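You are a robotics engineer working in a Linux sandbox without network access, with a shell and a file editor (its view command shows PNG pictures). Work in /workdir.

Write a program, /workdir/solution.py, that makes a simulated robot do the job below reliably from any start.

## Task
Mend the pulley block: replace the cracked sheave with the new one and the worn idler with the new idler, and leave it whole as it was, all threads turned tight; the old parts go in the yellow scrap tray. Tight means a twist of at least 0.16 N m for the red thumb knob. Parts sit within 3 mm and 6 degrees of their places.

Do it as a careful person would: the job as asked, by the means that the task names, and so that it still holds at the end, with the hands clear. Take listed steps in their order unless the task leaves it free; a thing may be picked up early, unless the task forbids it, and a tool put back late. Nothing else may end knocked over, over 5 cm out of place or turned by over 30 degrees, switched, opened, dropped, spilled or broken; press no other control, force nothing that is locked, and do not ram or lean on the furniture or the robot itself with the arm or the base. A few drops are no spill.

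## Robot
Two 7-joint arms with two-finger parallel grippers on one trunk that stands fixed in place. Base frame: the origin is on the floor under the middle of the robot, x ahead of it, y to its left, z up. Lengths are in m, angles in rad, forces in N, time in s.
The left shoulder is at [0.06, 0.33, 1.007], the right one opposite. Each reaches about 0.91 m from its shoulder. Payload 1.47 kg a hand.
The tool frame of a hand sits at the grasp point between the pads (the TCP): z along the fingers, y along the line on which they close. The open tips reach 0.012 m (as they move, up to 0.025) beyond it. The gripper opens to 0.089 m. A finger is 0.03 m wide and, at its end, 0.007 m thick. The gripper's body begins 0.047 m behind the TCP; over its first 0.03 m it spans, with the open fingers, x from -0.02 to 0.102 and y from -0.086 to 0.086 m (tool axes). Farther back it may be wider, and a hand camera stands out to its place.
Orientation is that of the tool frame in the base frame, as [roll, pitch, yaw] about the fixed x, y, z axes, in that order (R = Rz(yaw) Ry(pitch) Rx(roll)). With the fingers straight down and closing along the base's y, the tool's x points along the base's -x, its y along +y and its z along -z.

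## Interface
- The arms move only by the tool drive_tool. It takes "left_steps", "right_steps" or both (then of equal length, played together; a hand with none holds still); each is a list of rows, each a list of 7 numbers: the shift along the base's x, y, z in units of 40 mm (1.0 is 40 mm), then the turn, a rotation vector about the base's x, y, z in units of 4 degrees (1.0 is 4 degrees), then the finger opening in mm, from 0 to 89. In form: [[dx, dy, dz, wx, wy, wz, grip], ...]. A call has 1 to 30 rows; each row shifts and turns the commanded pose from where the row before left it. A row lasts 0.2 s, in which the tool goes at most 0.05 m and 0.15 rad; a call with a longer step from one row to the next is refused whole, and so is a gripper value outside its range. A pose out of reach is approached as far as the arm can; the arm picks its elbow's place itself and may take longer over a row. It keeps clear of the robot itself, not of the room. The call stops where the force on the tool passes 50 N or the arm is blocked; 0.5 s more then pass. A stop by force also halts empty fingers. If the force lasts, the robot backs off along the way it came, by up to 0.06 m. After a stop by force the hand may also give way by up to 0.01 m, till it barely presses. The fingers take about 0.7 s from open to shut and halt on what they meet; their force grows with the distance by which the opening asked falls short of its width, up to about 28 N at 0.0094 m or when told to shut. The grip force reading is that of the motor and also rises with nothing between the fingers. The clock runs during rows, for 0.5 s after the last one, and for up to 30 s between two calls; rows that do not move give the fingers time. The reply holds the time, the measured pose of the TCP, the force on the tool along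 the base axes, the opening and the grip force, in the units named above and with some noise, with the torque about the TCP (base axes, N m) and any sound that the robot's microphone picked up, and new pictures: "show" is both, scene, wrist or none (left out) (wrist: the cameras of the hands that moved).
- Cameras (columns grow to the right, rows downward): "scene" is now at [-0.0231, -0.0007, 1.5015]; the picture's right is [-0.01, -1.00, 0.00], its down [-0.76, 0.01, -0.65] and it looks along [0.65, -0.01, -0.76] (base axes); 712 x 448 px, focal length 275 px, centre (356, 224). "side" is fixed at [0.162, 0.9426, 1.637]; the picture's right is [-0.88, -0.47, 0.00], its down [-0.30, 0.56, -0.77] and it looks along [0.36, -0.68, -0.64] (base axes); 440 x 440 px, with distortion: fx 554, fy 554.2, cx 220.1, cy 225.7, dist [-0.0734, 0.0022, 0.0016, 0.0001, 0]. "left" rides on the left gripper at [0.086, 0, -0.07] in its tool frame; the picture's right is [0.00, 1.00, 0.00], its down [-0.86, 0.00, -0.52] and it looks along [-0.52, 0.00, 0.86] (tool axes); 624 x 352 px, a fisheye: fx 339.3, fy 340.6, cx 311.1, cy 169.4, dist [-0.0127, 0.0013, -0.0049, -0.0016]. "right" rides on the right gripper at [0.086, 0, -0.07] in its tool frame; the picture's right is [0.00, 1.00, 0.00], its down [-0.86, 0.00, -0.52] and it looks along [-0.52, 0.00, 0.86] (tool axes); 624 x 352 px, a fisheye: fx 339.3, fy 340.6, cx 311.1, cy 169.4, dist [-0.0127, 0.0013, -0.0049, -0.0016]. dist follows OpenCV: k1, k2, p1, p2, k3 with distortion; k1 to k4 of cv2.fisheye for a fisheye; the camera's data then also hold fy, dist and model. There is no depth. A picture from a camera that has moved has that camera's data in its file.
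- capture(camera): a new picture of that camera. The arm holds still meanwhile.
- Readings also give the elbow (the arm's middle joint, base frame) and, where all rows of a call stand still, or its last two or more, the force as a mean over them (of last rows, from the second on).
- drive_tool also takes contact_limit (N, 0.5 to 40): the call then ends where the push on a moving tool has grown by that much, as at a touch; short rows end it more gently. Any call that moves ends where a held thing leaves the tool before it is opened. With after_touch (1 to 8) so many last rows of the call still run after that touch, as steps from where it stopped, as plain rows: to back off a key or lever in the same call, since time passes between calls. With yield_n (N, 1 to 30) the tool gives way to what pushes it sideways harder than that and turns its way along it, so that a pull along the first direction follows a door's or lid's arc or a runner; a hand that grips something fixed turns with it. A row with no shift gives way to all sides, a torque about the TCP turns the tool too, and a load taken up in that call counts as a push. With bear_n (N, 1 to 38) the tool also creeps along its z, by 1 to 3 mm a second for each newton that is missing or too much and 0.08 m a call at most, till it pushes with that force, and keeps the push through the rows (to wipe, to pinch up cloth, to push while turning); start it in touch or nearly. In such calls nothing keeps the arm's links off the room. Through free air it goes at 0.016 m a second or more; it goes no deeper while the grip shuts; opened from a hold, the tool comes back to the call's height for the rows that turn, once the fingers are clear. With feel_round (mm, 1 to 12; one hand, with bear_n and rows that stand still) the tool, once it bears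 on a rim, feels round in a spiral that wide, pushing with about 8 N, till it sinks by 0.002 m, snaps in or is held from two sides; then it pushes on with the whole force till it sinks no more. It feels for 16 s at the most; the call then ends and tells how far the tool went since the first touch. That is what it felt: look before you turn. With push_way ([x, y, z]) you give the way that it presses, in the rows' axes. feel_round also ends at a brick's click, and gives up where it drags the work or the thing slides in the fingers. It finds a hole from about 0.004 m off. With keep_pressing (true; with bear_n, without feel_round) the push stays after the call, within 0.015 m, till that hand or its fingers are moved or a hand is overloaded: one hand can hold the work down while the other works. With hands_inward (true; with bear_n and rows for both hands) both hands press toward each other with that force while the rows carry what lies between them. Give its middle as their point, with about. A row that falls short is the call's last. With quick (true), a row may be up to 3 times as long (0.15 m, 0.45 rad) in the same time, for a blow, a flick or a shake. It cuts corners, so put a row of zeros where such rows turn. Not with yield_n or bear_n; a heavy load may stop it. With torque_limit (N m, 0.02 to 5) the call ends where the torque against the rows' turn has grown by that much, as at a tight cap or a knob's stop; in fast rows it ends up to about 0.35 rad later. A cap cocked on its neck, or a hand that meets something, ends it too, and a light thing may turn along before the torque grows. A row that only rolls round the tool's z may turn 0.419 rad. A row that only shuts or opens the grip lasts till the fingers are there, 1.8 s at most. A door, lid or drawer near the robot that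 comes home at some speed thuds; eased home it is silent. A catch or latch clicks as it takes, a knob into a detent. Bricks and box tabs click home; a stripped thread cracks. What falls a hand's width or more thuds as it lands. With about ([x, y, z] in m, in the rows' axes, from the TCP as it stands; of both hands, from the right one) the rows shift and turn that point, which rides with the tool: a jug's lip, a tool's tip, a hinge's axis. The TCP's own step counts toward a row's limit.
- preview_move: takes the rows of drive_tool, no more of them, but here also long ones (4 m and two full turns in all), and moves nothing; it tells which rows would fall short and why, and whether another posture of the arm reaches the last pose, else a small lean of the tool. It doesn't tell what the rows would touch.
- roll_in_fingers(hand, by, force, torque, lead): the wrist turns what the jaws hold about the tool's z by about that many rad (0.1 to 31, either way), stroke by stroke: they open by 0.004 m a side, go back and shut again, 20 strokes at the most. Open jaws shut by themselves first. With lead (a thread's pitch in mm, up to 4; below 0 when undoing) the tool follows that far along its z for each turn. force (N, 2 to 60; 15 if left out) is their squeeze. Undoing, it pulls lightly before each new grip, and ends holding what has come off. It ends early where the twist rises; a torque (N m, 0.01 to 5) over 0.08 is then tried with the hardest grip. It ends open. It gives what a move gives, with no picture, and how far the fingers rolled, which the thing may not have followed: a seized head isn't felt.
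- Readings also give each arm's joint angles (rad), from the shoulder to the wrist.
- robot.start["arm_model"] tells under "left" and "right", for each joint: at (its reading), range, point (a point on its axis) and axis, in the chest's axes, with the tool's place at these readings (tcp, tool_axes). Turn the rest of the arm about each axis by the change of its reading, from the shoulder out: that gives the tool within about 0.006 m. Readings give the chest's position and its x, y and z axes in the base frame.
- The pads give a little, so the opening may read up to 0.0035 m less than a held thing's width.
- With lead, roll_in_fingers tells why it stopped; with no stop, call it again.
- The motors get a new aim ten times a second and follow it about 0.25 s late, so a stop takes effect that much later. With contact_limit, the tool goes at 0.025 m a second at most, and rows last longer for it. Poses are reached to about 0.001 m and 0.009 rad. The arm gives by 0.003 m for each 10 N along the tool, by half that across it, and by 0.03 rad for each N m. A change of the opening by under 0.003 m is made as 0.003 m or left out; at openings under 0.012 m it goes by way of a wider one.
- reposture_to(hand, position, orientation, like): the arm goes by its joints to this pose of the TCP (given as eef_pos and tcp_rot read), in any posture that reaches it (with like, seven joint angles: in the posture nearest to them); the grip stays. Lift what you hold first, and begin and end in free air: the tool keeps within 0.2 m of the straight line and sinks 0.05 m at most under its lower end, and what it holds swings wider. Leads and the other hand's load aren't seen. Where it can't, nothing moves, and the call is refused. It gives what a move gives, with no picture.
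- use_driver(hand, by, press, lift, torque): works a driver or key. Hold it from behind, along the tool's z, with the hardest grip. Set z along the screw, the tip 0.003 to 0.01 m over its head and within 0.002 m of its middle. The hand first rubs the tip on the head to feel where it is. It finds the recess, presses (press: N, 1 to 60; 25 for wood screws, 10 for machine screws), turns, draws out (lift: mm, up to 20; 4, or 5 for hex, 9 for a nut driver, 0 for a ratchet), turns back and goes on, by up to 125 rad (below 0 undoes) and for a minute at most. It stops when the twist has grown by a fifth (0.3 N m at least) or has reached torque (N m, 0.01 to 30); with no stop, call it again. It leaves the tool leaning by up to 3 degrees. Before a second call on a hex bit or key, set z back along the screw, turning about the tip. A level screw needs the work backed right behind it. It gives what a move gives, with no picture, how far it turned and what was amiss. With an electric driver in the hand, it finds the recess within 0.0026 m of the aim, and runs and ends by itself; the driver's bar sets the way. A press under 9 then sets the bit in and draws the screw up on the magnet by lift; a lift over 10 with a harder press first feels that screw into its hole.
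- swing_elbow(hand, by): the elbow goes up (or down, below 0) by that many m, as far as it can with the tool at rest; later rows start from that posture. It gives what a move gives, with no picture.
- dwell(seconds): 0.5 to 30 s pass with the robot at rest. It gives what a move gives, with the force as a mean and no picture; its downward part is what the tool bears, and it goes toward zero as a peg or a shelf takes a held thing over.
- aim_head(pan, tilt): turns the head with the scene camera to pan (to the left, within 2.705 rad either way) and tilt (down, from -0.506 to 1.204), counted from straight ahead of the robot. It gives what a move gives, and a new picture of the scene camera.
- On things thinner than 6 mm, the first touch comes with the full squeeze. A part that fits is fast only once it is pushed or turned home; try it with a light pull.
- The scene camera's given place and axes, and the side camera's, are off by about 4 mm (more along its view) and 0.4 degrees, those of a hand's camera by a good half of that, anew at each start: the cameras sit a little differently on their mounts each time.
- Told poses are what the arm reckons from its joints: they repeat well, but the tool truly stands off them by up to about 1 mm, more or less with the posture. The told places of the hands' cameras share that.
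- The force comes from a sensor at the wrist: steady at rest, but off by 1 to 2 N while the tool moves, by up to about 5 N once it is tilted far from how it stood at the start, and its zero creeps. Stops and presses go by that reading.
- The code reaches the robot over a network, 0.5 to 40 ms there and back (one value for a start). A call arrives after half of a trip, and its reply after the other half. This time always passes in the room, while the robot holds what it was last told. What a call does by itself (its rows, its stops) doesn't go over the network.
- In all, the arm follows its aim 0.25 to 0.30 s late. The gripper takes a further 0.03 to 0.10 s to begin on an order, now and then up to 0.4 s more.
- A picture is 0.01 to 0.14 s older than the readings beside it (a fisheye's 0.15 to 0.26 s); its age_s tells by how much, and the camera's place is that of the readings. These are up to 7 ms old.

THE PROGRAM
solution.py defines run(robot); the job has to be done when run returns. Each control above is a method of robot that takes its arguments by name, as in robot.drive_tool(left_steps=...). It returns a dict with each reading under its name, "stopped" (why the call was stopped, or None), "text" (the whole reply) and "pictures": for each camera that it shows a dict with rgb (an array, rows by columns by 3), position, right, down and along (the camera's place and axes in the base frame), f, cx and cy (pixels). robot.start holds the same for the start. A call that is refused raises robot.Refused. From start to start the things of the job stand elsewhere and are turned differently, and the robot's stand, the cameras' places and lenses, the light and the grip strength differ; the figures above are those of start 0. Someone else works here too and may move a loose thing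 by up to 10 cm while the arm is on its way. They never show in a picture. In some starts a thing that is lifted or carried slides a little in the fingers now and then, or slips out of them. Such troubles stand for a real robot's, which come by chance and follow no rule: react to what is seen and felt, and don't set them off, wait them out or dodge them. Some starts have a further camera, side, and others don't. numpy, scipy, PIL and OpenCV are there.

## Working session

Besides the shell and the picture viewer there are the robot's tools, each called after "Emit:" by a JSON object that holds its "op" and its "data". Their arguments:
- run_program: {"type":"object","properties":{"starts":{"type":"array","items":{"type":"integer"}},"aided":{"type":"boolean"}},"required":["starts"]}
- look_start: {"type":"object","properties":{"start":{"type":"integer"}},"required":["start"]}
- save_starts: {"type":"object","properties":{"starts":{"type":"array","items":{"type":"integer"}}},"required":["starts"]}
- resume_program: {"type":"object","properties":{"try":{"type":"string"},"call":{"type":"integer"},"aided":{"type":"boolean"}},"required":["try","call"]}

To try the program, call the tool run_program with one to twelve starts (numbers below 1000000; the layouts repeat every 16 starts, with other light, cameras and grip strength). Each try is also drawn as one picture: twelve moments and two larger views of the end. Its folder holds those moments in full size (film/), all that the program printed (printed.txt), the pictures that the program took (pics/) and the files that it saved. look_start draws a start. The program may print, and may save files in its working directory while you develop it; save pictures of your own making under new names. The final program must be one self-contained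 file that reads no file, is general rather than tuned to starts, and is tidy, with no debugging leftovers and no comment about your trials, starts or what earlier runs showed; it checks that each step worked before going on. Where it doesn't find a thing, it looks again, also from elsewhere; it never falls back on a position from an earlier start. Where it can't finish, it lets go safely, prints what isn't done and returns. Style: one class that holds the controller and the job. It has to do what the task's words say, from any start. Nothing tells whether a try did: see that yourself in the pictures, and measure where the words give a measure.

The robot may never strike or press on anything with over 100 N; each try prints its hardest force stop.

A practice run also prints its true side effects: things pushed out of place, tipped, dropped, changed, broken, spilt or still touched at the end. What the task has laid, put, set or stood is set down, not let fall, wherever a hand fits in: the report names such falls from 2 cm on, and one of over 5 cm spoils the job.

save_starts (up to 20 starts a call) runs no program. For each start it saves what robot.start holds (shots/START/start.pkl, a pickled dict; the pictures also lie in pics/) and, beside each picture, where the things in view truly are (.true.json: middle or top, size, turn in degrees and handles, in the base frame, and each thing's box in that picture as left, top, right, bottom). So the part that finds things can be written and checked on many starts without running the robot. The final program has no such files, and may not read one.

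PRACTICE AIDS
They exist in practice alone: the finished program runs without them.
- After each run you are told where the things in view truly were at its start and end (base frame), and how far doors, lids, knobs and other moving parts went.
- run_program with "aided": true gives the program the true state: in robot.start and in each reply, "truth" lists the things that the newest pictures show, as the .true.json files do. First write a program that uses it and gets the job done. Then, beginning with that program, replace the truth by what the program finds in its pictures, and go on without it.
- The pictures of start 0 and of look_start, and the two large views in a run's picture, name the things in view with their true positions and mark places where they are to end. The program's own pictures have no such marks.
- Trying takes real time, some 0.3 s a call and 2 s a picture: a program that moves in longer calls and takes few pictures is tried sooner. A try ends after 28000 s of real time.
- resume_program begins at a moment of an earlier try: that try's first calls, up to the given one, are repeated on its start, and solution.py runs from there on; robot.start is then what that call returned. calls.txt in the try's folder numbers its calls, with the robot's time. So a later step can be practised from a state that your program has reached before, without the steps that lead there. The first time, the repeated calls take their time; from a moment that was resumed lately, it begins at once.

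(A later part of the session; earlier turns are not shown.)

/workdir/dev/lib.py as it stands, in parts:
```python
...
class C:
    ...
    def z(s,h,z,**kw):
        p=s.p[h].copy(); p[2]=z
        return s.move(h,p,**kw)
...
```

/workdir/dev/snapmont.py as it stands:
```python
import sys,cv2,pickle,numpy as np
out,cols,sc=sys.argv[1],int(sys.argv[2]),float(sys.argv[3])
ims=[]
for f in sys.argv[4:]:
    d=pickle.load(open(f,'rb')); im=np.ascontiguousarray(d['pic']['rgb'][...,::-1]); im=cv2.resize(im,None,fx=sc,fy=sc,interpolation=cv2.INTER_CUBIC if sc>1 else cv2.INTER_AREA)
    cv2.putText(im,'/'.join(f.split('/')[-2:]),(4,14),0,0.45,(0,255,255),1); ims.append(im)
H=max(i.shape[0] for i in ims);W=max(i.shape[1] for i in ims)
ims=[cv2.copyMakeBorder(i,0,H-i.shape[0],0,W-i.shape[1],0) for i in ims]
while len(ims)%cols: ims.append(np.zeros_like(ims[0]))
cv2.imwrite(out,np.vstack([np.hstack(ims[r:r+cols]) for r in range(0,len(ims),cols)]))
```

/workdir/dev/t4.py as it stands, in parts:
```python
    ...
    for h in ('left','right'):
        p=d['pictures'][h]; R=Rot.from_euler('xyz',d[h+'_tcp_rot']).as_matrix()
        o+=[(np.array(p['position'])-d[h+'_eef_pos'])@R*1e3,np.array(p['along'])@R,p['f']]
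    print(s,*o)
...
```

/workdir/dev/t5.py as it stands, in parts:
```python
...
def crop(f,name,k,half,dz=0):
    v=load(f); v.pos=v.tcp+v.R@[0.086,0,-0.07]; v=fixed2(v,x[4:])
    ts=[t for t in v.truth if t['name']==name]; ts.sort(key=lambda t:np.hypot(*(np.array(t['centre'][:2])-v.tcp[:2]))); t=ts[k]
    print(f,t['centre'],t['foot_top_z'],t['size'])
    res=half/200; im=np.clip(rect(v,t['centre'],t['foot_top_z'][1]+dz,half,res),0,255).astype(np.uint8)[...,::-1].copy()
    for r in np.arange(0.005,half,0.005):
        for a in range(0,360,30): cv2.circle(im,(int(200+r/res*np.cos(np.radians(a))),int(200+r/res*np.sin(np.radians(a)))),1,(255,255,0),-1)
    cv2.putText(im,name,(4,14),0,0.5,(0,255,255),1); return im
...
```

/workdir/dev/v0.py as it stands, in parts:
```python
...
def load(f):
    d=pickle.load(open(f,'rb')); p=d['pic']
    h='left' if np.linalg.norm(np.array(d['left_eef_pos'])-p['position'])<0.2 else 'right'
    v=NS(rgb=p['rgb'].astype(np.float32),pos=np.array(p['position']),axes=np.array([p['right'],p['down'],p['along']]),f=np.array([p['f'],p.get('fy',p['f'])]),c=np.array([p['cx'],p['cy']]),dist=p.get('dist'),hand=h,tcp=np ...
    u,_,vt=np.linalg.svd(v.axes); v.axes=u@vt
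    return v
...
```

View /workdir/pics/m.png

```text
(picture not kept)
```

```bash
cd /workdir; cat > dev/p0_head.py <<'E'
"""Mend the pulley block: strip it, scrap the old wheels, fit the new ones and close it again.

Lengths are in m and angles in rad. A pose is [x, y, z of the underside, roll, pitch, yaw].
"""
from itertools import product
from types import SimpleNamespace

import cv2
import numpy as np
from scipy.optimize import least_squares
from scipy.spatial.transform import Rotation


class Unfinished(Exception):
    """A step could not be done."""


class PulleyMender:
    # Half length along x, half length along y (equal for round things), height, colour.
    KINDS = {
        'board': (0.140, 0.350, 0.000, None),
        'plate': (0.055, 0.100, 0.014, None),
        'tray': (0.075, 0.075, 0.025, 'yellow'),
        'bar': (0.017, 0.082, 0.008, None),
        'knob': (0.017, 0.017, 0.021, 'red'),
        'spacer': (0.010, 0.010, 0.011, 'yellow'),
        'keeper': (0.011, 0.011, 0.040, None),
        'new sheave': (0.029, 0.029, 0.018, 'blue'),
        'new idler': (0.023, 0.023, 0.018, 'green'),
        'old sheave': (0.029, 0.029, 0.018, None),
        'old idler': (0.023, 0.023, 0.018, None),
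    }
    PIN_OFFSET = 0.047
    PIN_TOP = 0.074
    CAMERA_MOUNT = np.array([0.086, 0.0, -0.07])
    # How far a hand camera may be off: place, turn, focal length, centre, distortion.
    LENS_SLACK = np.array([0.003] * 3 + [0.006] * 3 + [0.012, 0.003, 0.003, 0.015])

E
cat > dev/p2_vision.py <<'E'
    # ------------------------------------------------------------------ cameras

    def make_view(self, picture, hand=None):
        """A picture with its camera and its colour gradients."""
        rgb = picture['rgb'].astype(np.float32)
        u, _, vt = np.linalg.svd([picture['right'], picture['down'], picture['along']])
        view = SimpleNamespace(
            hand=hand, rgb=rgb, place=np.array(picture['position']), axes=u @ vt,
            focal=np.array([picture['f'], picture.get('fy', picture['f'])]),
            centre=np.array([picture['cx'], picture['cy']]), dist=picture.get('dist'))
        if hand:
            view.tcp, view.tool = self.position(hand), self.rotation(hand)
            view.opening = self.width(hand)
            view.place = view.tcp + view.tool @ self.CAMERA_MOUNT
        level = rgb * (200 / max(np.percentile(rgb, 90), 1))
        view.slopes = []
        for blur in (0.6, 1.5):
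            smooth = cv2.GaussianBlur(level, (0, 0), blur)
            view.slopes.append([cv2.Scharr(smooth, -1, i, 1 - i) / 32 for i in (1, 0)])
        return view

    def project(self, view, points, lens=None):
        """Pixels of points of the base frame."""
        q = (points - view.place) @ view.axes.T
        if not view.hand:
            return q[..., :2] / np.maximum(q[..., 2:], 1e-3) * view.focal + view.centre
        lens = self.lens[view.hand] if lens is None else lens
        q = (q - lens[:3]) @ Rotation.from_rotvec(lens[3:6]).as_matrix()
        across = np.maximum(np.hypot(q[..., 0], q[..., 1]), 1e-9)
        angle = np.minimum(np.arctan2(across, q[..., 2]), 1.4)
        k1, k2, k3, k4 = view.dist[:4]
        radius = angle * np.polyval([k4, k3, k2, k1 + lens[9], 1], angle * angle)
        scale = (radius / across)[..., None] * view.focal * (1 + lens[6])
        return q[..., :2] * scale + view.centre + 1000 * lens[7:9]

    def in_sight(self, view, points, pixels):
        """Which points are inside the picture and not behind a finger."""
        rows, columns = view.rgb.shape[:2]
        seen = ((pixels > 3) & (pixels < (columns - 4, rows - 4))).all(-1)
        if view.hand:
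            ray = (points - view.tcp) @ view.tool - self.CAMERA_MOUNT
            tip = self.finger_reach(view.opening) + 0.003
            for face in (0.017, 0.0, -0.017):
                share = (face - self.CAMERA_MOUNT[0]) / np.minimum(ray[..., 0], -1e-6)
                side = np.abs(share * ray[..., 1]) - view.opening / 2
                above_tip = tip - self.CAMERA_MOUNT[2] - share * ray[..., 2]
                seen &= ~((share < 1) & (above_tip > 0) & (side > -0.002) & (side < 0.011 + 0.5 * above_tip))
        return seen

    @staticmethod
    def sample(image, pixels):
        return cv2.remap(image, pixels.astype(np.float32), None, cv2.INTER_CUBIC,
                         borderMode=cv2.BORDER_REPLICATE)

    # ------------------------------------------------------------------ outlines

    def outline(self, kind):
        """Edge points of a thing: x, y, normal x, normal y, top z, foot z, and 1 if darker inside."""
        def ring(radius, top, foot=None, dark=0, y=0.0, count=24):
            turn = np.arange(count) * 2 * np.pi / count
            return [[radius * c, y + radius * s, c, s, top, top if foot is None else foot, dark]
                    for c, s in zip(np.cos(turn), np.sin(turn))]

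        def frame(foot, dark, pitch):
            return [row for sign in (1, -1) for row in (
                [[sign * a, y, sign, 0, height, foot, dark] for y in np.arange(0.007 - b, b - 0.005, pitch)]
                + [[x, sign * b, 0, sign, height, foot, dark] for x in np.arange(0.007 - a, a - 0.005, pitch)])]

        a, b, height, _ = self.KINDS[kind]
        if kind == 'board':
            rows = frame(0.0, -1, 0.02)
        elif kind == 'plate':
            rows = frame(0.0, 1, 0.004)
        elif kind == 'tray':
            rows = frame(height, 0, 0.008)
        elif kind == 'bar':
            rows = frame(height, 0, 0.008)
            rows += ring(0.0048, height, y=self.PIN_OFFSET) + ring(0.0048, height, y=-self.PIN_OFFSET)
        elif kind == 'knob':
            rows = ring(0.0044, height, dark=1)
        elif kind == 'spacer':
            rows = ring(a, height - 0.0005, 0.0005, count=36) + ring(0.0058, height)
        else:
            rows = ring(a, height - 0.001, 0.001, count=48) + ring(0.013, height, count=36)
        return np.array(rows)

    def edges(self, view, kind, poses, lens=None):
        """For each pose: the outline's own points, their pixels, their outward normals, and which show."""
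        rows = self.outline(kind)
        turn = Rotation.from_euler('xyz', poses[:, 3:]).as_matrix()
        eye = ((view.place - poses[:, :3])[:, None] @ turn)[..., :2]
        facing = ((eye - rows[:, :2]) * rows[:, 2:4]).sum(-1) > 0
        local = np.dstack([np.broadcast_to(rows[:, :2], (*facing.shape, 2)), np.where(facing, rows[:, 5], rows[:, 4])])
        back = turn.transpose(0, 2, 1)
        points = local @ back + poses[:, None, :3]
        pixels = self.project(view, points, lens)
        along = self.project(view, points + 1e-4 * np.c_[-rows[:, 3], rows[:, 2]] @ back[:, :2], lens) - pixels
        normals = np.stack([-along[..., 1], along[..., 0]], -1)
        normals /= np.maximum(np.linalg.norm(normals, axis=-1, keepdims=True), 1e-12)
        return local, pixels, normals, self.in_sight(view, points, pixels), rows[:, 6]

    def slopes(self, view, pixels, normals, dark, coarse):
        """Squared colour change across the outline (0 if it runs the wrong way) and in all."""
        gx, gy = (self.sample(image, pixels) for image in view.slopes[coarse])
        across = gx * normals[..., :1] + gy * normals[..., 1:]
        return (across ** 2).sum(-1) * (across.sum(-1) * dark >= 0), (gx ** 2 + gy ** 2).sum(-1)

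    def agreement(self, view, kind, poses):
        """How well the picture's edges follow the outline at each pose, 1 at best."""
        scores = []
        for batch in np.array_split(poses, 1 + len(poses) // 2000):
            _, pixels, normals, seen, dark = self.edges(view, kind, batch)
            across, total = self.slopes(view, pixels, normals, dark, coarse=True)
            score = np.maximum(4 * across - 3 * total, 0) / (total + 20)
            scores.append((score * seen).sum(1) / np.maximum(seen.sum(1), 0.55 * seen.shape[1]))
        return np.concatenate(scores)

    def scan(self, view, kind, pose, span, step, turns=(0.0,), rises=(0.0,)):
        """The pose on a grid round the given one that agrees best with the picture."""
        shifts = np.arange(-span, span + step / 2, step)
        poses = pose + np.array(list(product(shifts, shifts, rises, [0.0], [0.0], turns)))
        return poses[np.argmax(self.agreement(view, kind, poses))]

    def adjust(self, views, kind, pose, slack, reaches=(3.0, 1.5), calibrate=False):
        """Draw a pose (and, if asked, the camera) onto the edges; slack is how far each value may stray."""
        hand = views[0].hand
        lens = self.lens.get(hand, np.zeros(10))
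        state = np.r_[pose, lens]
        prior = np.r_[pose, np.zeros(10)]
        slack = np.r_[slack, self.LENS_SLACK * calibrate]
        free = slack > 0
        for reach in reaches:
            matches = [self.nearest_edges(view, kind, state[:6], state[6:], reach) for view in views]

            def misfit(values):
                state[free] = values
                turn = Rotation.from_euler('xyz', state[3:6]).as_matrix()
                gaps = np.concatenate([
                    ((self.project(view, local @ turn.T + state[:3], state[6:]) - pixels) * normals).sum(1)
                    for view, (local, pixels, normals) in zip(views, matches)])
                softened = np.sign(gaps) * np.sqrt(np.log1p((gaps * 4 / reach) ** 2))
                return np.r_[softened, (state - prior)[free] / slack[free]]

            state[free] = least_squares(misfit, state[free], x_scale=slack[free], max_nfev=25).x
        if calibrate:
            self.lens[hand] = state[6:]
        return state[:6]

    def nearest_edges(self, view, kind, pose, lens, reach):
        """The outline's points that have an edge within reach pixels, with the pixels of those edges."""
        local, pixels, normals, seen, dark = self.edges(view, kind, pose[None], lens)
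        local, pixels, normals, seen = local[0], pixels[0], normals[0], seen[0]
        offsets = np.arange(-reach - 0.5, reach + 0.6, 0.25)
        line = pixels[:, None] + offsets[:, None] * normals[:, None]
        across, total = self.slopes(view, line, normals[:, None], dark[:, None], coarse=False)
        across = cv2.GaussianBlur(across, (0, 1), 1.0)
        best = across.argmax(1)
        index = np.arange(len(best))
        peak = across[index, best]
        keep = seen & (best > 0) & (best < len(offsets) - 1) & (peak > 16) & (peak > 0.7 * total[index, best])
        before, after = (across[index, np.clip(best + i, 0, len(offsets) - 1)] for i in (-1, 1))
        shift = offsets[best] + 0.125 * (after - before) / np.maximum(2 * peak - before - after, 1e-6)
        return local[keep], (pixels + shift[:, None] * normals)[keep], normals[keep]

E
cat > dev/off.py <<'E'
# offline harness
import os,pickle,glob,numpy as np,cv2,time
np.set_printoptions(precision=2,suppress=True,linewidth=220)
src=''.join(open(f).read() for f in sorted(glob.glob('/workdir/dev/p[0-9]_*.py')))
exec(src)
class Off(PulleyMender):
    def __init__(s): s.lens={'left':np.zeros(10),'right':np.zeros(10)}; s.readings={}
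    def position(s,h): return np.array(s.readings[h+'_eef_pos'])
    def rotation(s,h): return Rotation.from_euler('xyz',s.readings[h+'_tcp_rot']).as_matrix()
    def width(s,h): return s.readings[h+'_grip_width']
    def finger_reach(s,w): return np.interp(w*1000,[0,10,20,34,46,58,70,89],[24.4,25.1,25.3,24.7,23.2,21.4,18.7,12.1])/1000
    def load(s,f):
        d=pickle.load(open(f,'rb')); s.readings=d; p=d['pic']
        h=None if p.get('dist') is None else min(('left','right'),key=lambda h:np.linalg.norm(s.position(h)-p['position']))
        v=s.make_view(p,h); v.truth=d.get('truth'); v.name=f; v.d=d; return v
    def draw(s,v,items,sc=2):
        im=cv2.resize(np.clip(v.rgb,0,255).astype(np.uint8)[...,::-1],None,fx=sc,fy=sc,interpolation=cv2.INTER_CUBIC)
        for k,p in items:
            _,px,n,seen,_=s.edges(v,k,np.array(p,float)[None])
            for q,o in zip(px[0],seen[0]): cv2.circle(im,tuple(int(t) for t in np.round(((q+.5)*sc-.5)*16)),12,(0,255,255) if o else (255,0,255),-1,cv2.LINE_AA,4)
        cv2.putText(im,'/'.join(v.name.split('/')[-2:]),(4,14),0,0.45,(0,255,255),1)
        return im
def grid(ims,cols,out='pics/m.png'):
    H=max(i.shape[0] for i in ims);W=max(i.shape[1] for i in ims)
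    ims=[cv2.copyMakeBorder(i,0,H-i.shape[0],0,W-i.shape[1],0) for i in ims]
    while len(ims)%cols: ims.append(np.zeros_like(ims[0]))
    cv2.imwrite(out,np.vstack([np.hstack(ims[r:r+cols]) for r in range(0,len(ims),cols)]))
def true(v,name,near=None):
    ts=[t for t in v.truth if t['name']==name]
    if not ts: return None
    near=v.tcp[:2] if near is None else near
    t=min(ts,key=lambda t:np.hypot(*(np.array(t['centre'][:2])-near)))
    return np.r_[t['centre'][:2],t['foot_top_z'][0],0,0,np.radians(t['yaw']+90)]
E
cat > dev/t6.py <<'E'
from off import *
m=Off()
fs=['runs/004_start1/snap_000_knob.pkl','runs/004_start1/snap_003_knob.pkl','runs/004_start1/snap_001_lift.pkl','runs/004_start1/snap_006_bar.pkl','runs/004_start1/snap_010_open.pkl','runs/005_start1/snap_000_spacerheld.pkl','runs/005_start1/snap_001_spacerparked.pkl','runs/005_start1/snap_010_bare.pkl','runs/005_start1/snap_004_leanview.pkl']+sorted(glob.glob('runs/002_start1/snap_00[0-2]*'))
vs=[m.load(f) for f in fs]
t=time.time()
p=m.adjust(vs,'plate',np.r_[.52,.07,.772,0,0,0],[.01,.01,0,0,0,.1],(10,6,3,2,1.5),True)
print(time.time()-t,p*1e3,m.lens['left']*1e3)
for v in vs:
    q=m.adjust([v],'plate',p,[.01,.01,0,0,0,.1]); print(v.name,(q-p)*1e3,m.agreement(v,'plate',q[None]),true(v,'pulley bracket')*1e3,v.d['pic']['age_s'])
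np.save('dev/cal1.npy',m.lens['left'])
grid([m.draw(v,[('plate',p)],1) for v in vs],3)
E
python dev/t6.py
```

```text
0.8202762603759766 [519.77  68.7  772.     0.     0.    -7.49] [ -3.18  -2.1   -8.86 -19.86   9.71   4.55  11.02   1.41   1.4  -25.73]
runs/004_start1/snap_000_knob.pkl [ 0.64  0.27  0.    0.    0.   11.13] [0.62] [520.  70. 772.   0.   0.   0.] 0.197
runs/004_start1/snap_003_knob.pkl [ 0.02 -0.1   0.    0.    0.   -3.05] [0.72] [520.  70. 772.   0.   0.   0.] 0.202
runs/004_start1/snap_001_lift.pkl [-0.16  0.37  0.    0.    0.   -9.83] [0.78] [520.  70. 772.   0.   0.   0.] 0.188
runs/004_start1/snap_006_bar.pkl [-0.25  1.52  0.    0.    0.    5.61] [0.77] [520.  70. 772.   0.   0.   0.] 0.193
runs/004_start1/snap_010_open.pkl [ 0.08 -0.41  0.    0.    0.    1.71] [0.85] [520.  70. 772.   0.   0.   0.] 0.213
runs/005_start1/snap_000_spacerheld.pkl [0.21 0.07 0.   0.   0.   3.66] [0.77] [520.  70. 772.   0.   0.   0.] 0.194
runs/005_start1/snap_001_spacerparked.pkl [-0.02 -0.52  0.    0.    0.    4.19] [0.71] [520.  70. 772.   0.   0.   0.] 0.184
runs/005_start1/snap_010_bare.pkl [-0.08  0.24  0.    0.    0.   -4.33] [0.88] [520.  70. 772.   0.   0.   0.] 0.199
runs/005_start1/snap_004_leanview.pkl [ 0.29  1.35  0.    0.    0.   -0.38] [0.78] [520.  70. 772.   0.   0.   0.] 0.198
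runs/002_start1/snap_000_a.pkl [2.99 0.41 0.   0.   0.   3.89] [0.68] [520.  70. 772.   0.   0.   0.] 0.201
runs/002_start1/snap_001_b.pkl [-0.02 -0.34  0.    0.    0.    1.95] [0.49] [520.  70. 772.   0.   0.   0.] 0.205
runs/002_start1/snap_002_c.pkl [-0.32  0.09  0.    0.    0.    2.4 ] [0.81] [520.  70. 772.   0.   0.   0.] 0.205
```

View /workdir/pics/m.png

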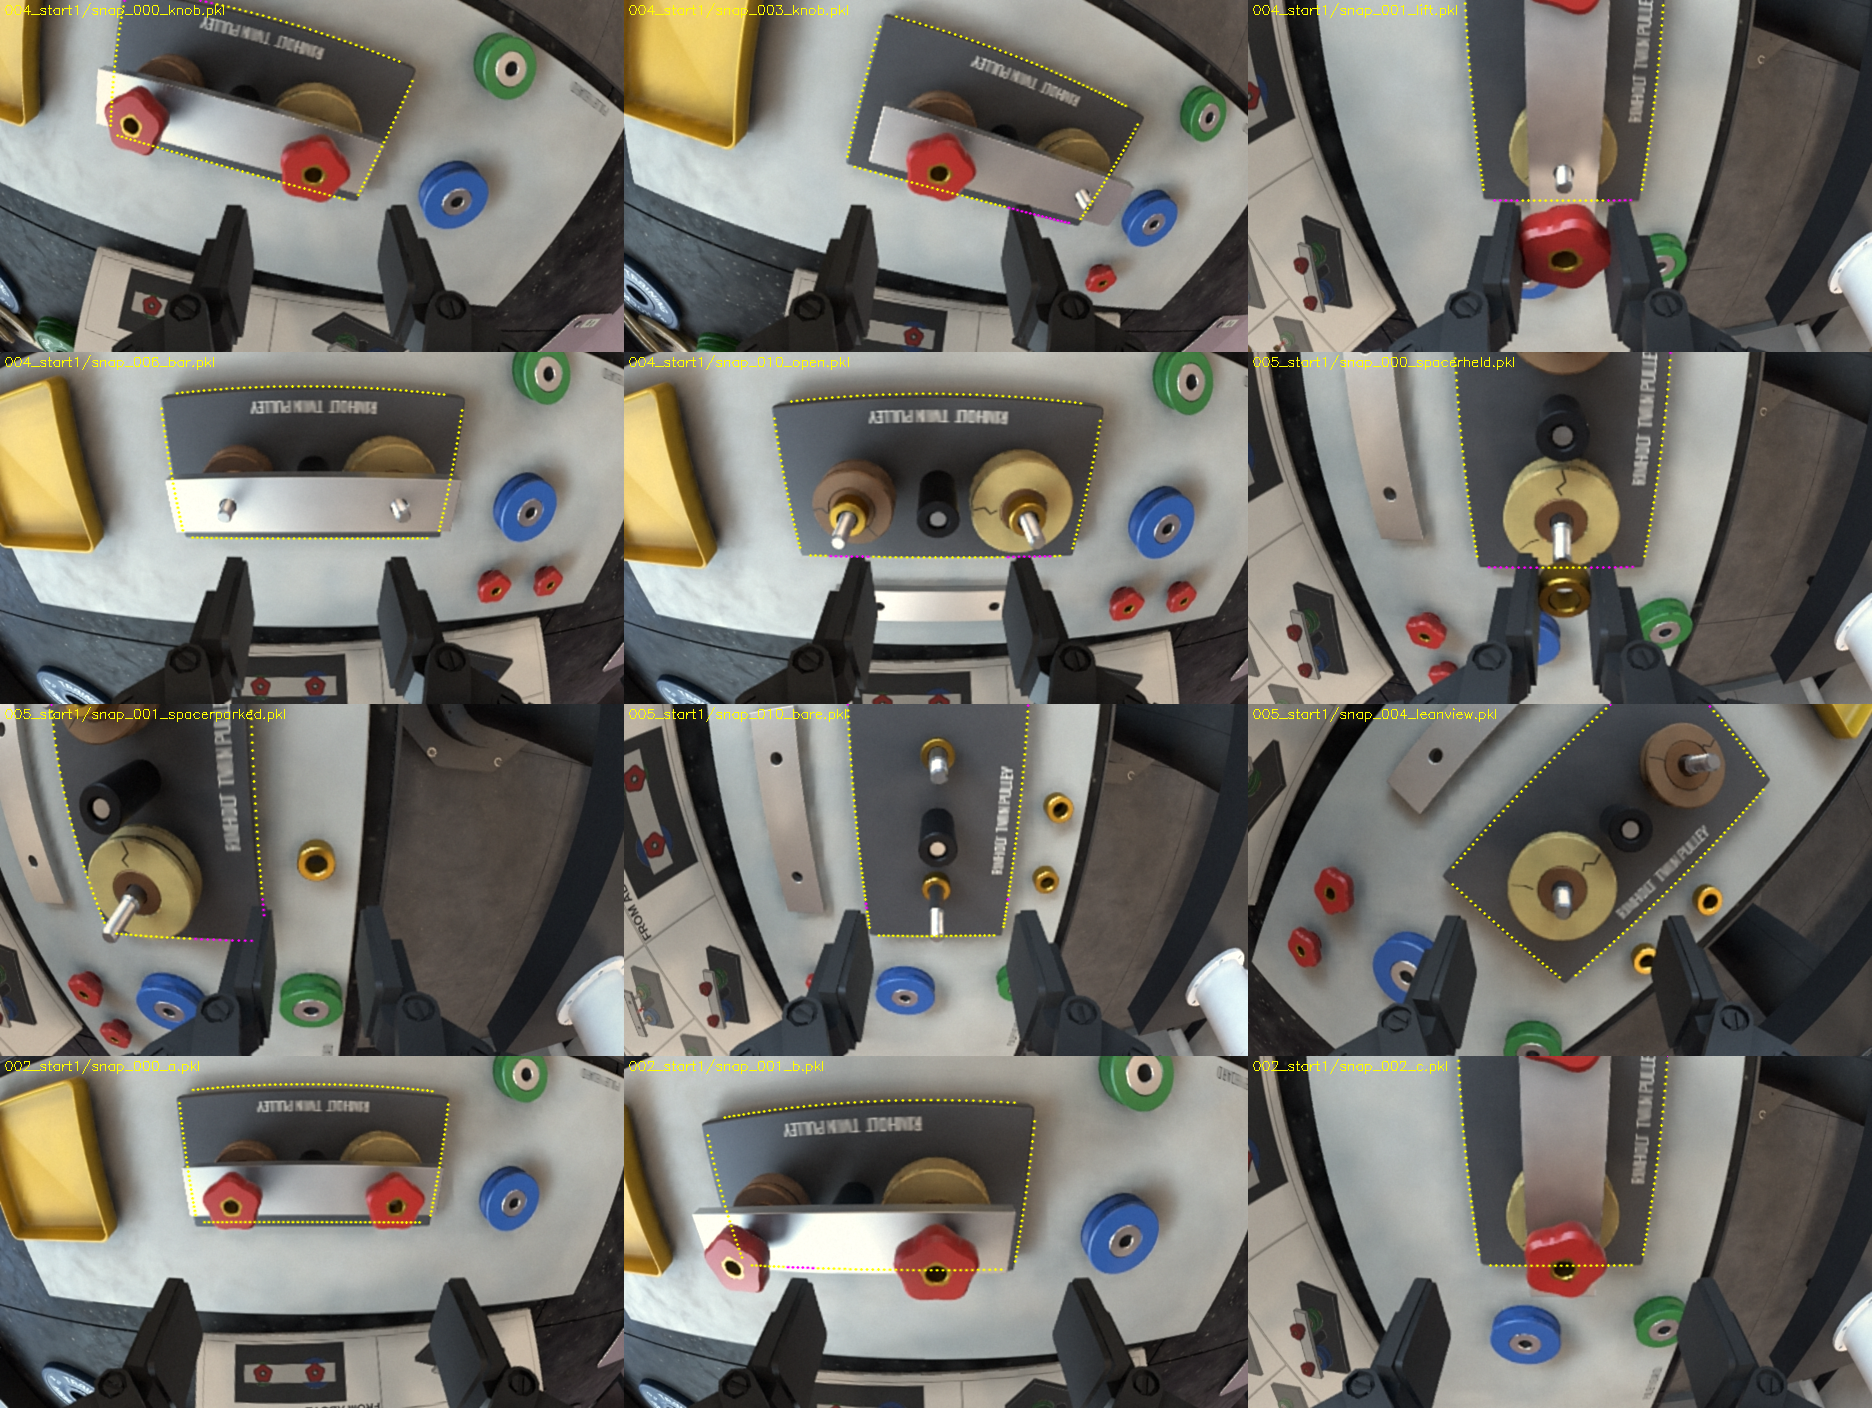

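```bash
cd /workdir
python - <<'E'
import pickle,numpy as np
np.set_printoptions(precision=3,suppress=True,linewidth=200)
for s in range(16):
    d=pickle.load(open(f'shots/{s}/start.pkl','rb'))
    print(s,d['chest position'],d['left_joint angles'][6],d['right_joint angles'][6],d['left_eef_pos'],d['right_eef_pos'],d['left_tcp_rot'][2],d['head pan, tilt'],list(d['pictures']))
print(d['arm_model']['left']); print(d['arm_model']['right']['joints'][6] if 'joints' in d['arm_model']['right'] else '')
print(d['pictures']['scene'].keys())
E
grep -h -i "stop\|contact" runs/009_start1/printed.txt | head -5 | cut -c1-420; cat dev/e7.py | head -40
```

```text
0 [0.0001, 0.0001, 1.007] -2.635 -2.438 [0.4314, 0.2616, 1.0705] [0.4354, -0.1574, 1.0543] -3.14 [-0.009, 0.862] ['scene', 'right', 'left', 'side']
1 [0.0002, -0.0, 1.007] -2.719 -2.436 [0.414, 0.2066, 1.0935] [0.4309, -0.1671, 1.0691] 3.142 [-0.105, 0.955] ['scene', 'right', 'left', 'side']
2 [0.0, -0.0002, 1.0071] -2.463 -2.416 [0.3672, 0.1361, 1.0807] [0.4091, -0.2183, 1.0474] 3.141 [-0.117, 0.874] ['scene', 'right', 'left', 'side']
3 [-0.0001, 0.0, 1.007] -2.466 -2.412 [0.3754, 0.1117, 1.1195] [0.4052, -0.2231, 1.0402] 3.14 [-0.216, 0.789] ['scene', 'right', 'left', 'side']
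4 [-0.0001, 0.0, 1.007] -2.496 -2.812 [0.3805, 0.0913, 1.0896] [0.479, -0.3322, 1.0273] 3.14 [-0.157, 0.899] ['scene', 'right', 'left', 'side']
5 [-0.0, 0.0001, 1.0069] -2.698 -2.414 [0.4227, 0.1885, 1.076] [0.4341, -0.2623, 1.1049] -3.141 [-0.108, 0.869] ['scene', 'right', 'left', 'side']
6 [-0.0001, -0.0001, 1.0069] -2.363 -2.461 [0.4042, 0.2247, 1.0674] [0.3818, -0.0839, 1.0807] 3.141 [0.183, 0.824] ['scene', 'right', 'left', 'side']
7 [0.0, 0.0, 1.007] -2.597 -2.475 [0.3779, 0.2679, 1.1219] [0.3776, -0.1033, 1.1069] 3.141 [0.164, 0.822] ['scene', 'right', 'left', 'side']
8 [0.0001, 0.0001, 1.007] -2.431 -2.375 [0.355, 0.1659, 1.12] [0.4429, -0.2691, 1.0328] -3.141 [-0.201, 0.885] ['scene', 'right', 'left', 'side']
9 [-0.0, -0.0, 1.0068] -2.712 -2.436 [0.415, 0.204, 1.0571] [0.3638, -0.1463, 1.0909] -3.142 [-0.038, 0.883] ['scene', 'right', 'left', 'side']
10 [0.0, -0.0, 1.0071] -2.457 -2.438 [0.3669, 0.1363, 1.0839] [0.4298, -0.1731, 1.0135] 3.14 [-0.007, 0.86] ['scene', 'right', 'left', 'side']
11 [-0.0, -0.0001, 1.0069] -2.344 -2.48 [0.3905, 0.2481, 1.0936] [0.3774, -0.1065, 1.1142] -3.14 [0.162, 0.817] ['scene', 'right', 'left', 'side']
12 [-0.0, 0.0, 1.0071] -2.67 -2.417 [0.4324, 0.1664, 1.0544] [0.3641, -0.145, 1.1214] -3.142 [-0.04, 0.883] ['scene', 'right', 'left', 'side']
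13 [-0.0001, 0.0001, 1.007] -2.608 -2.424 [0.4443, 0.1285, 1.0189] [0.4214, -0.192, 1.0296] 3.14 [-0.108, 0.885] ['scene', 'right', 'left', 'side']
14 [-0.0, 0.0001, 1.007] -2.354 -2.433 [0.3979, 0.2362, 1.085] [0.3759, -0.1079, 1.0681] -3.14 [0.154, 0.887] ['scene', 'right', 'left', 'side']
15 [-0.0001, -0.0001, 1.007] -2.417 -2.443 [0.3667, 0.1373, 1.0756] [0.3654, -0.1398, 1.1017] 3.141 [0.058, 0.942] ['scene', 'right', 'left', 'side']
{'at': [1.06954, -0.43738, -0.40125, 2.11447, -0.1686, 1.43466, -2.41658], 'range': [[-3.05433, 3.05433], [-2.02458, 2.05949], [-3.05433, 3.05433], [-0.05236, 3.15905], [-3.05433, 3.05433], [-1.65806, 3.10669], [-3.05433, 3.05433]], 'point': [[0.06, 0.33, 0.0], [0.06, 0.33, 0.0], [0.0004, 0.4388, 0.2654], [0.0394, 0.4103, 0.2859], [0.3096, 0.188, 0.3154], [0.3096, 0.188, 0.3154], [0.3666, 0.1375, 0.2185]], 'axis': [[0.0, 0.0, -1.0], [0.877, 0.4805, 0.0], [0.2035, -0.3715, -0.9059], [0.6373, 0.7526, -0.1654], [-0.7413, 0.6574, 0.1349], [0.6636, 0.7481, 0.0008], [-0.0011, 0.0, 1.0]], 'slides': [False, False, False, False, False, False, False], 'tcp': [0.3667, 0.1375, 0.0687], 'tool_axes': [[-1.0, 0.0005, -0.0011], [0.0005, 1.0, 0.0], [0.0011, 0.0, -1.0]]}

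dict_keys(['position', 'right', 'down', 'along', 'f', 'cx', 'cy', 'age_s', 'rgb'])
touch0.001 t 381.1 p [0.5196, 0.1174, 0.8697] r [-3.141, -0.003, 2.182] F [-0.8, -0.1, 0.6] T [-0.04, -0.11, -0.02] w 0.0328 gf 28.0 j7 2.51 stopped in row 6 (left hand): the force on the tool changed by as much as was asked; the commanded pose now lies on the row's line, as far along as th
touch0.002 t 384.8 p [0.5194, 0.1181, 0.8698] r [-3.14, -0.003, 2.181] F [-0.5, -2.0, 0.4] T [-0.09, -0.05, -0.02] w 0.0324 gf 27.8 j7 2.506 stopped in row 5 (left hand): the force on the tool changed by as much as was asked; the commanded pose now lies on the row's line, as far along as th
touch0.0 t 388.2 p [0.5192, 0.1174, 0.8733] r [-3.142, -0.004, 2.184] F [-0.7, 1.0, 0.3] T [-0.1, -0.06, 0.0] w 0.0324 gf 28.0 j7 2.513 stopped in row 5 (left hand): the force on the tool changed by as much as was asked; the commanded pose now lies on the row's line, as far along as th
touch-0.001 t 391.7 p [0.5197, 0.1159, 0.874] r [-3.142, -0.004, 2.184] F [-0.5, 0.6, 0.5] T [-0.08, -0.08, -0.01] w 0.0324 gf 28.5 j7 2.515 stopped in row 5 (left hand): the force on the tool changed by as much as was asked; the commanded pose now lies on the row's line, as far along as th
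touch-0.002 t 395.1 p [0.52, 0.1146, 0.8741] r [-3.142, -0.004, 2.184] F [-0.4, 0.8, 0.6] T [-0.1, -0.06, 0.0] w 0.0324 gf 27.8 j7 2.517 stopped in row 4 (left hand): the force on the tool changed by as much as was asked; the commanded pose now lies on the row's line, as far along as th
S=np.radians(288)
def run(robot):
    c=C(robot)
    bx,by=0.52,0.07
    h='left'
    y0=0.3
    c.yaw[h]=y0+S; c.p[h]=np.array([bx,by+0.047,0.89]); c.grip[h]=20
    def T(tag):
        c.say(h,tag); c.snap(h,'k')
        for t in c.st['truth']:
            if t['name']=='red thumb knob' and t['centre'][1]<0.2: print('      ',t['centre'],t['yaw'],t['tilt'],t['foot_top_z'])
    for off in (0.001,0.002,0.,-0.001,-0.002):
        c.move(h,[bx,by+0.047+off,0.877])
        c.z(h,0.862,step=0.002,contact_limit=5); T(f'touch{off}')
        c.z(h,0.877,step=0.02,still=2); T('up')
```

```bash
cd /workdir; cat > dev/p1_arm.py <<'E'
    def __init__(self, robot):
        self.robot = robot
        self.readings = dict(robot.start)
        self.lens = {hand: np.zeros(10) for hand in self.HANDS}
        self.jaws = {hand: 0.089 for hand in self.HANDS}
        self.shoulder, self.wrist_sign, self.middle_yaw = {}, {}, {}
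        chest, axes = np.array(self.readings['chest position']), np.array(self.readings['chest axes'])
        for hand in self.HANDS:
            arm = robot.start['arm_model'][hand]
            self.shoulder[hand] = chest + np.array(arm['point'][0]) @ axes
            self.wrist_sign[hand] = np.sign(arm['axis'][6][2])
            self.middle_yaw[hand] = self.heading(hand) - self.wrist_sign[hand] * arm['at'][6]
        self.board = self.plate = self.tray = None
        self.parts = []
        self.held = None

    # ------------------------------------------------------------------ readings

    def position(self, hand):
        return np.array(self.readings[hand + '_eef_pos'])

    def rotation(self, hand):
        return Rotation.from_euler('xyz', self.readings[hand + '_tcp_rot']).as_matrix()

    def width(self, hand):
        return self.readings[hand + '_grip_width']

    def force(self, hand):
        return np.array(self.readings[hand + '_force'])

    def twist(self, hand):
        return self.readings[hand + '_ft_torque'][2]

    def heading(self, hand):
        closing = self.rotation(hand)[:, 1]
        return np.arctan2(-closing[0], closing[1])

    def free_yaw(self, hand):
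        """The yaw at which the wrist would now be in the middle of its range."""
        middle = self.heading(hand) - self.wrist_sign[hand] * self.readings[hand + '_joint angles'][6]
        return self.middle_yaw[hand] + self.wrap(middle - self.middle_yaw[hand])

    def yaw(self, hand):
        """The hand's yaw, counted through the wrist's whole range."""
        return self.free_yaw(hand) + self.wrist_sign[hand] * self.readings[hand + '_joint angles'][6]

    def lean(self, hand):
        return np.arcsin(self.rotation(hand)[2, 0])

    @staticmethod
    def wrap(angle, period=2 * np.pi):
        return (angle + period / 2) % period - period / 2

    @staticmethod
    def attitude(yaw, lean=0.0):
        """Tool axes with the fingers down, leaning towards the camera's side."""
        angles = np.stack(np.broadcast_arrays(lean, yaw), -1)
        return Rotation.from_euler('yz', angles).as_matrix() * [-1, 1, -1]

    @staticmethod
    def finger_reach(opening):
        """How far the fingertips stand out beyond the TCP."""
        return np.interp(opening, [0, 0.010, 0.020, 0.034, 0.046, 0.058, 0.070, 0.089],
                         [0.0244, 0.0251, 0.0253, 0.0247, 0.0232, 0.0214, 0.0187, 0.0121])

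    # ------------------------------------------------------------------ motion

    def drive(self, hand, steps, still=0, **limits):
        """Play steps of (shift, turn), then some still rows. Tells whether the arm was stopped."""
        grip = float(1000 * self.jaws[hand])
        rows = [[*map(float, np.r_[shift, np.degrees(turn)] / ([0.04] * 3 + [4] * 3)), grip] for shift, turn in steps]
        rows += [[0.0] * 6 + [grip]] * still
        for first in range(0, len(rows), 30):
            self.readings.update(self.robot.drive_tool(**{hand + '_steps': rows[first:first + 30]}, **limits))
            if self.held and self.held.hand == hand and self.width(hand) < self.held.width - 0.008:
                raise Slipped
            if self.readings['stopped']:
                return True
        return False

    def go(self, hand, place=None, yaw=None, lean=None, tolerance=0.003, still=1):
        """Move through free air until the measured pose is the one asked for."""
        place = self.position(hand) if place is None else np.array(place)
        yaw = self.yaw(hand) if yaw is None else yaw
        lean = round(self.lean(hand), 1) if lean is None else lean
        for _ in range(4):
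            start = np.r_[self.position(hand), self.yaw(hand), self.lean(hand)]
            change = np.r_[place, yaw, lean] - start
            rolling = np.linalg.norm(change[:3]) < 0.01 and abs(lean) + abs(start[4]) < 0.03
            if rolling and abs(change[3]) > 0.5:
                self.roll(hand, change[3])
                continue
            count = int(np.ceil(max(np.linalg.norm(change[:3]) / 0.04, np.hypot(*change[3:]) / 0.13, 0.01)))
            shares = np.arange(1, count + 1) / count
            if count > 1:
                shares = np.r_[shares[:-1], 1 - 0.35 / count, 1]
            path = start + np.r_[0, shares][:, None] * change
            turns = self.attitude(path[:, 3], path[:, 4])
            turns[0] = self.rotation(hand)
            turns = Rotation.from_matrix(turns[1:] @ turns[:-1].transpose(0, 2, 1)).as_rotvec()
            self.drive(hand, zip(np.diff(path[:, :3], axis=0), turns), still)
            miss = np.linalg.norm(self.position(hand) - place)
            if max(miss, 0.1 * abs(self.yaw(hand) - yaw), 0.1 * abs(self.lean(hand) - lean)) < tolerance:
                return
        if miss > 0.004:
            raise Unfinished(f'the {hand} hand cannot get to {np.round(place, 3)}')

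    def roll(self, hand, angle, pivot=None, rise=0.0, step=0.41, still=0, **limits):
        """Turn the upright hand about a vertical axis, the TCP's own unless a pivot is given."""
        count = int(np.ceil(abs(angle) / step))
        arm = np.zeros(2) if pivot is None else self.position(hand)[:2] - pivot[:2]
        circle = np.diff(complex(*arm) * np.exp(1j * np.linspace(0, angle, count + 1)))
        steps = [([z.real, z.imag, rise / count], [0, 0, angle / count]) for z in circle]
        return self.drive(hand, steps, still, **limits)

    def shift(self, hand, by, step=0.03, still=0, **limits):
        """Shift the hand from where it was last sent."""
        count = int(np.ceil(max(np.linalg.norm(by) / step, 0.01)))
        return self.drive(hand, [(np.array(by) / count, np.zeros(3))] * count, still, **limits)

    def lower(self, hand, depth, limit=3.0, step=0.002):
        """Go down by at most depth; tells whether the hand touched something."""
        return self.shift(hand, [0, 0, -depth], step, contact_limit=limit)

    def set_jaws(self, hand, opening):
        self.jaws[hand] = min(opening, 0.089)
        self.drive(hand, [], still=1)

    def travel_height(self):
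        """Height of the TCP at which the fingers and their load clear the block."""
        return self.plate[2] + 0.125

    def rise(self, hand, height):
        if self.position(hand)[2] < height - 0.003:
            self.go(hand, [*self.position(hand)[:2], height], still=0)

    def travel(self, hand, place, yaw, lean=0.0, above=0.0):
        """Bring a hand over a place, going clear of everything, with the other arm out of the way."""
        self.rest(self.HANDS[hand == self.HANDS[0]])
        height = self.travel_height() + above
        self.rise(hand, self.travel_height())
        turn = yaw - self.yaw(hand)
        spare = abs(turn) - 0.13 * np.linalg.norm(place[:2] - self.position(hand)[:2]) / 0.04
        if spare > 0.5 and abs(self.lean(hand)) < 0.03:
            self.roll(hand, np.sign(turn) * spare)
        self.go(hand, [*place[:2], height], yaw, lean, still=2)

    def rest(self, hand):
        """Draw an arm back to its own side."""
        shoulder = self.shoulder[hand]
        place = shoulder + [0.27, 0.1 * np.sign(shoulder[1]), 0.04]
        if np.linalg.norm(self.position(hand) - place) > 0.03:
            if self.plate is not None:
                self.rise(hand, self.travel_height() + 0.01 - 0.01 * self.is_stretched(hand))
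            self.go(hand, place, lean=0.0, tolerance=0.02, still=0)

    def reach_left(self, hand, places, tools):
        """How much farther the arm could stretch at these poses of the TCP."""
        fingers = tools[..., 2]
        arm = self.shoulder[hand] - (places - 0.247 * fingers)
        along = (arm * fingers).sum(-1)
        across = np.sqrt(np.maximum((arm * arm).sum(-1) - along ** 2, 0))
        return 0.64 - np.hypot(along, across - 0.076)

E
python - <<'E'
import re
s=open('/workdir/dev/p1_arm.py').read()
s=s.replace("self.rise(hand, self.travel_height() + 0.01 - 0.01 * self.is_stretched(hand))","self.rise(hand, self.travel_height())")
open('/workdir/dev/p1_arm.py','w').write(s)
s=open('/workdir/dev/p0_head.py').read()
s=s.replace('''class PulleyMender:
''','''class Slipped(Exception):
    """The part has left the fingers."""


class PulleyMender:
    HANDS = ('left', 'right')
''')
open('/workdir/dev/p0_head.py','w').write(s)
import pickle
d=pickle.load(open('/workdir/shots/3/start.pkl','rb')); print(d['arm_model']['right']['axis'][6],d['arm_model']['right']['point'][0])
E
python dev/snapmont.py pics/m.png 2 1.3 runs/010_start{3,6,13,15}/snap_000_scene.pkl
```

```text
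[0.0002, -0.0002, -1.0] [0.06, -0.33, 0.0]
```

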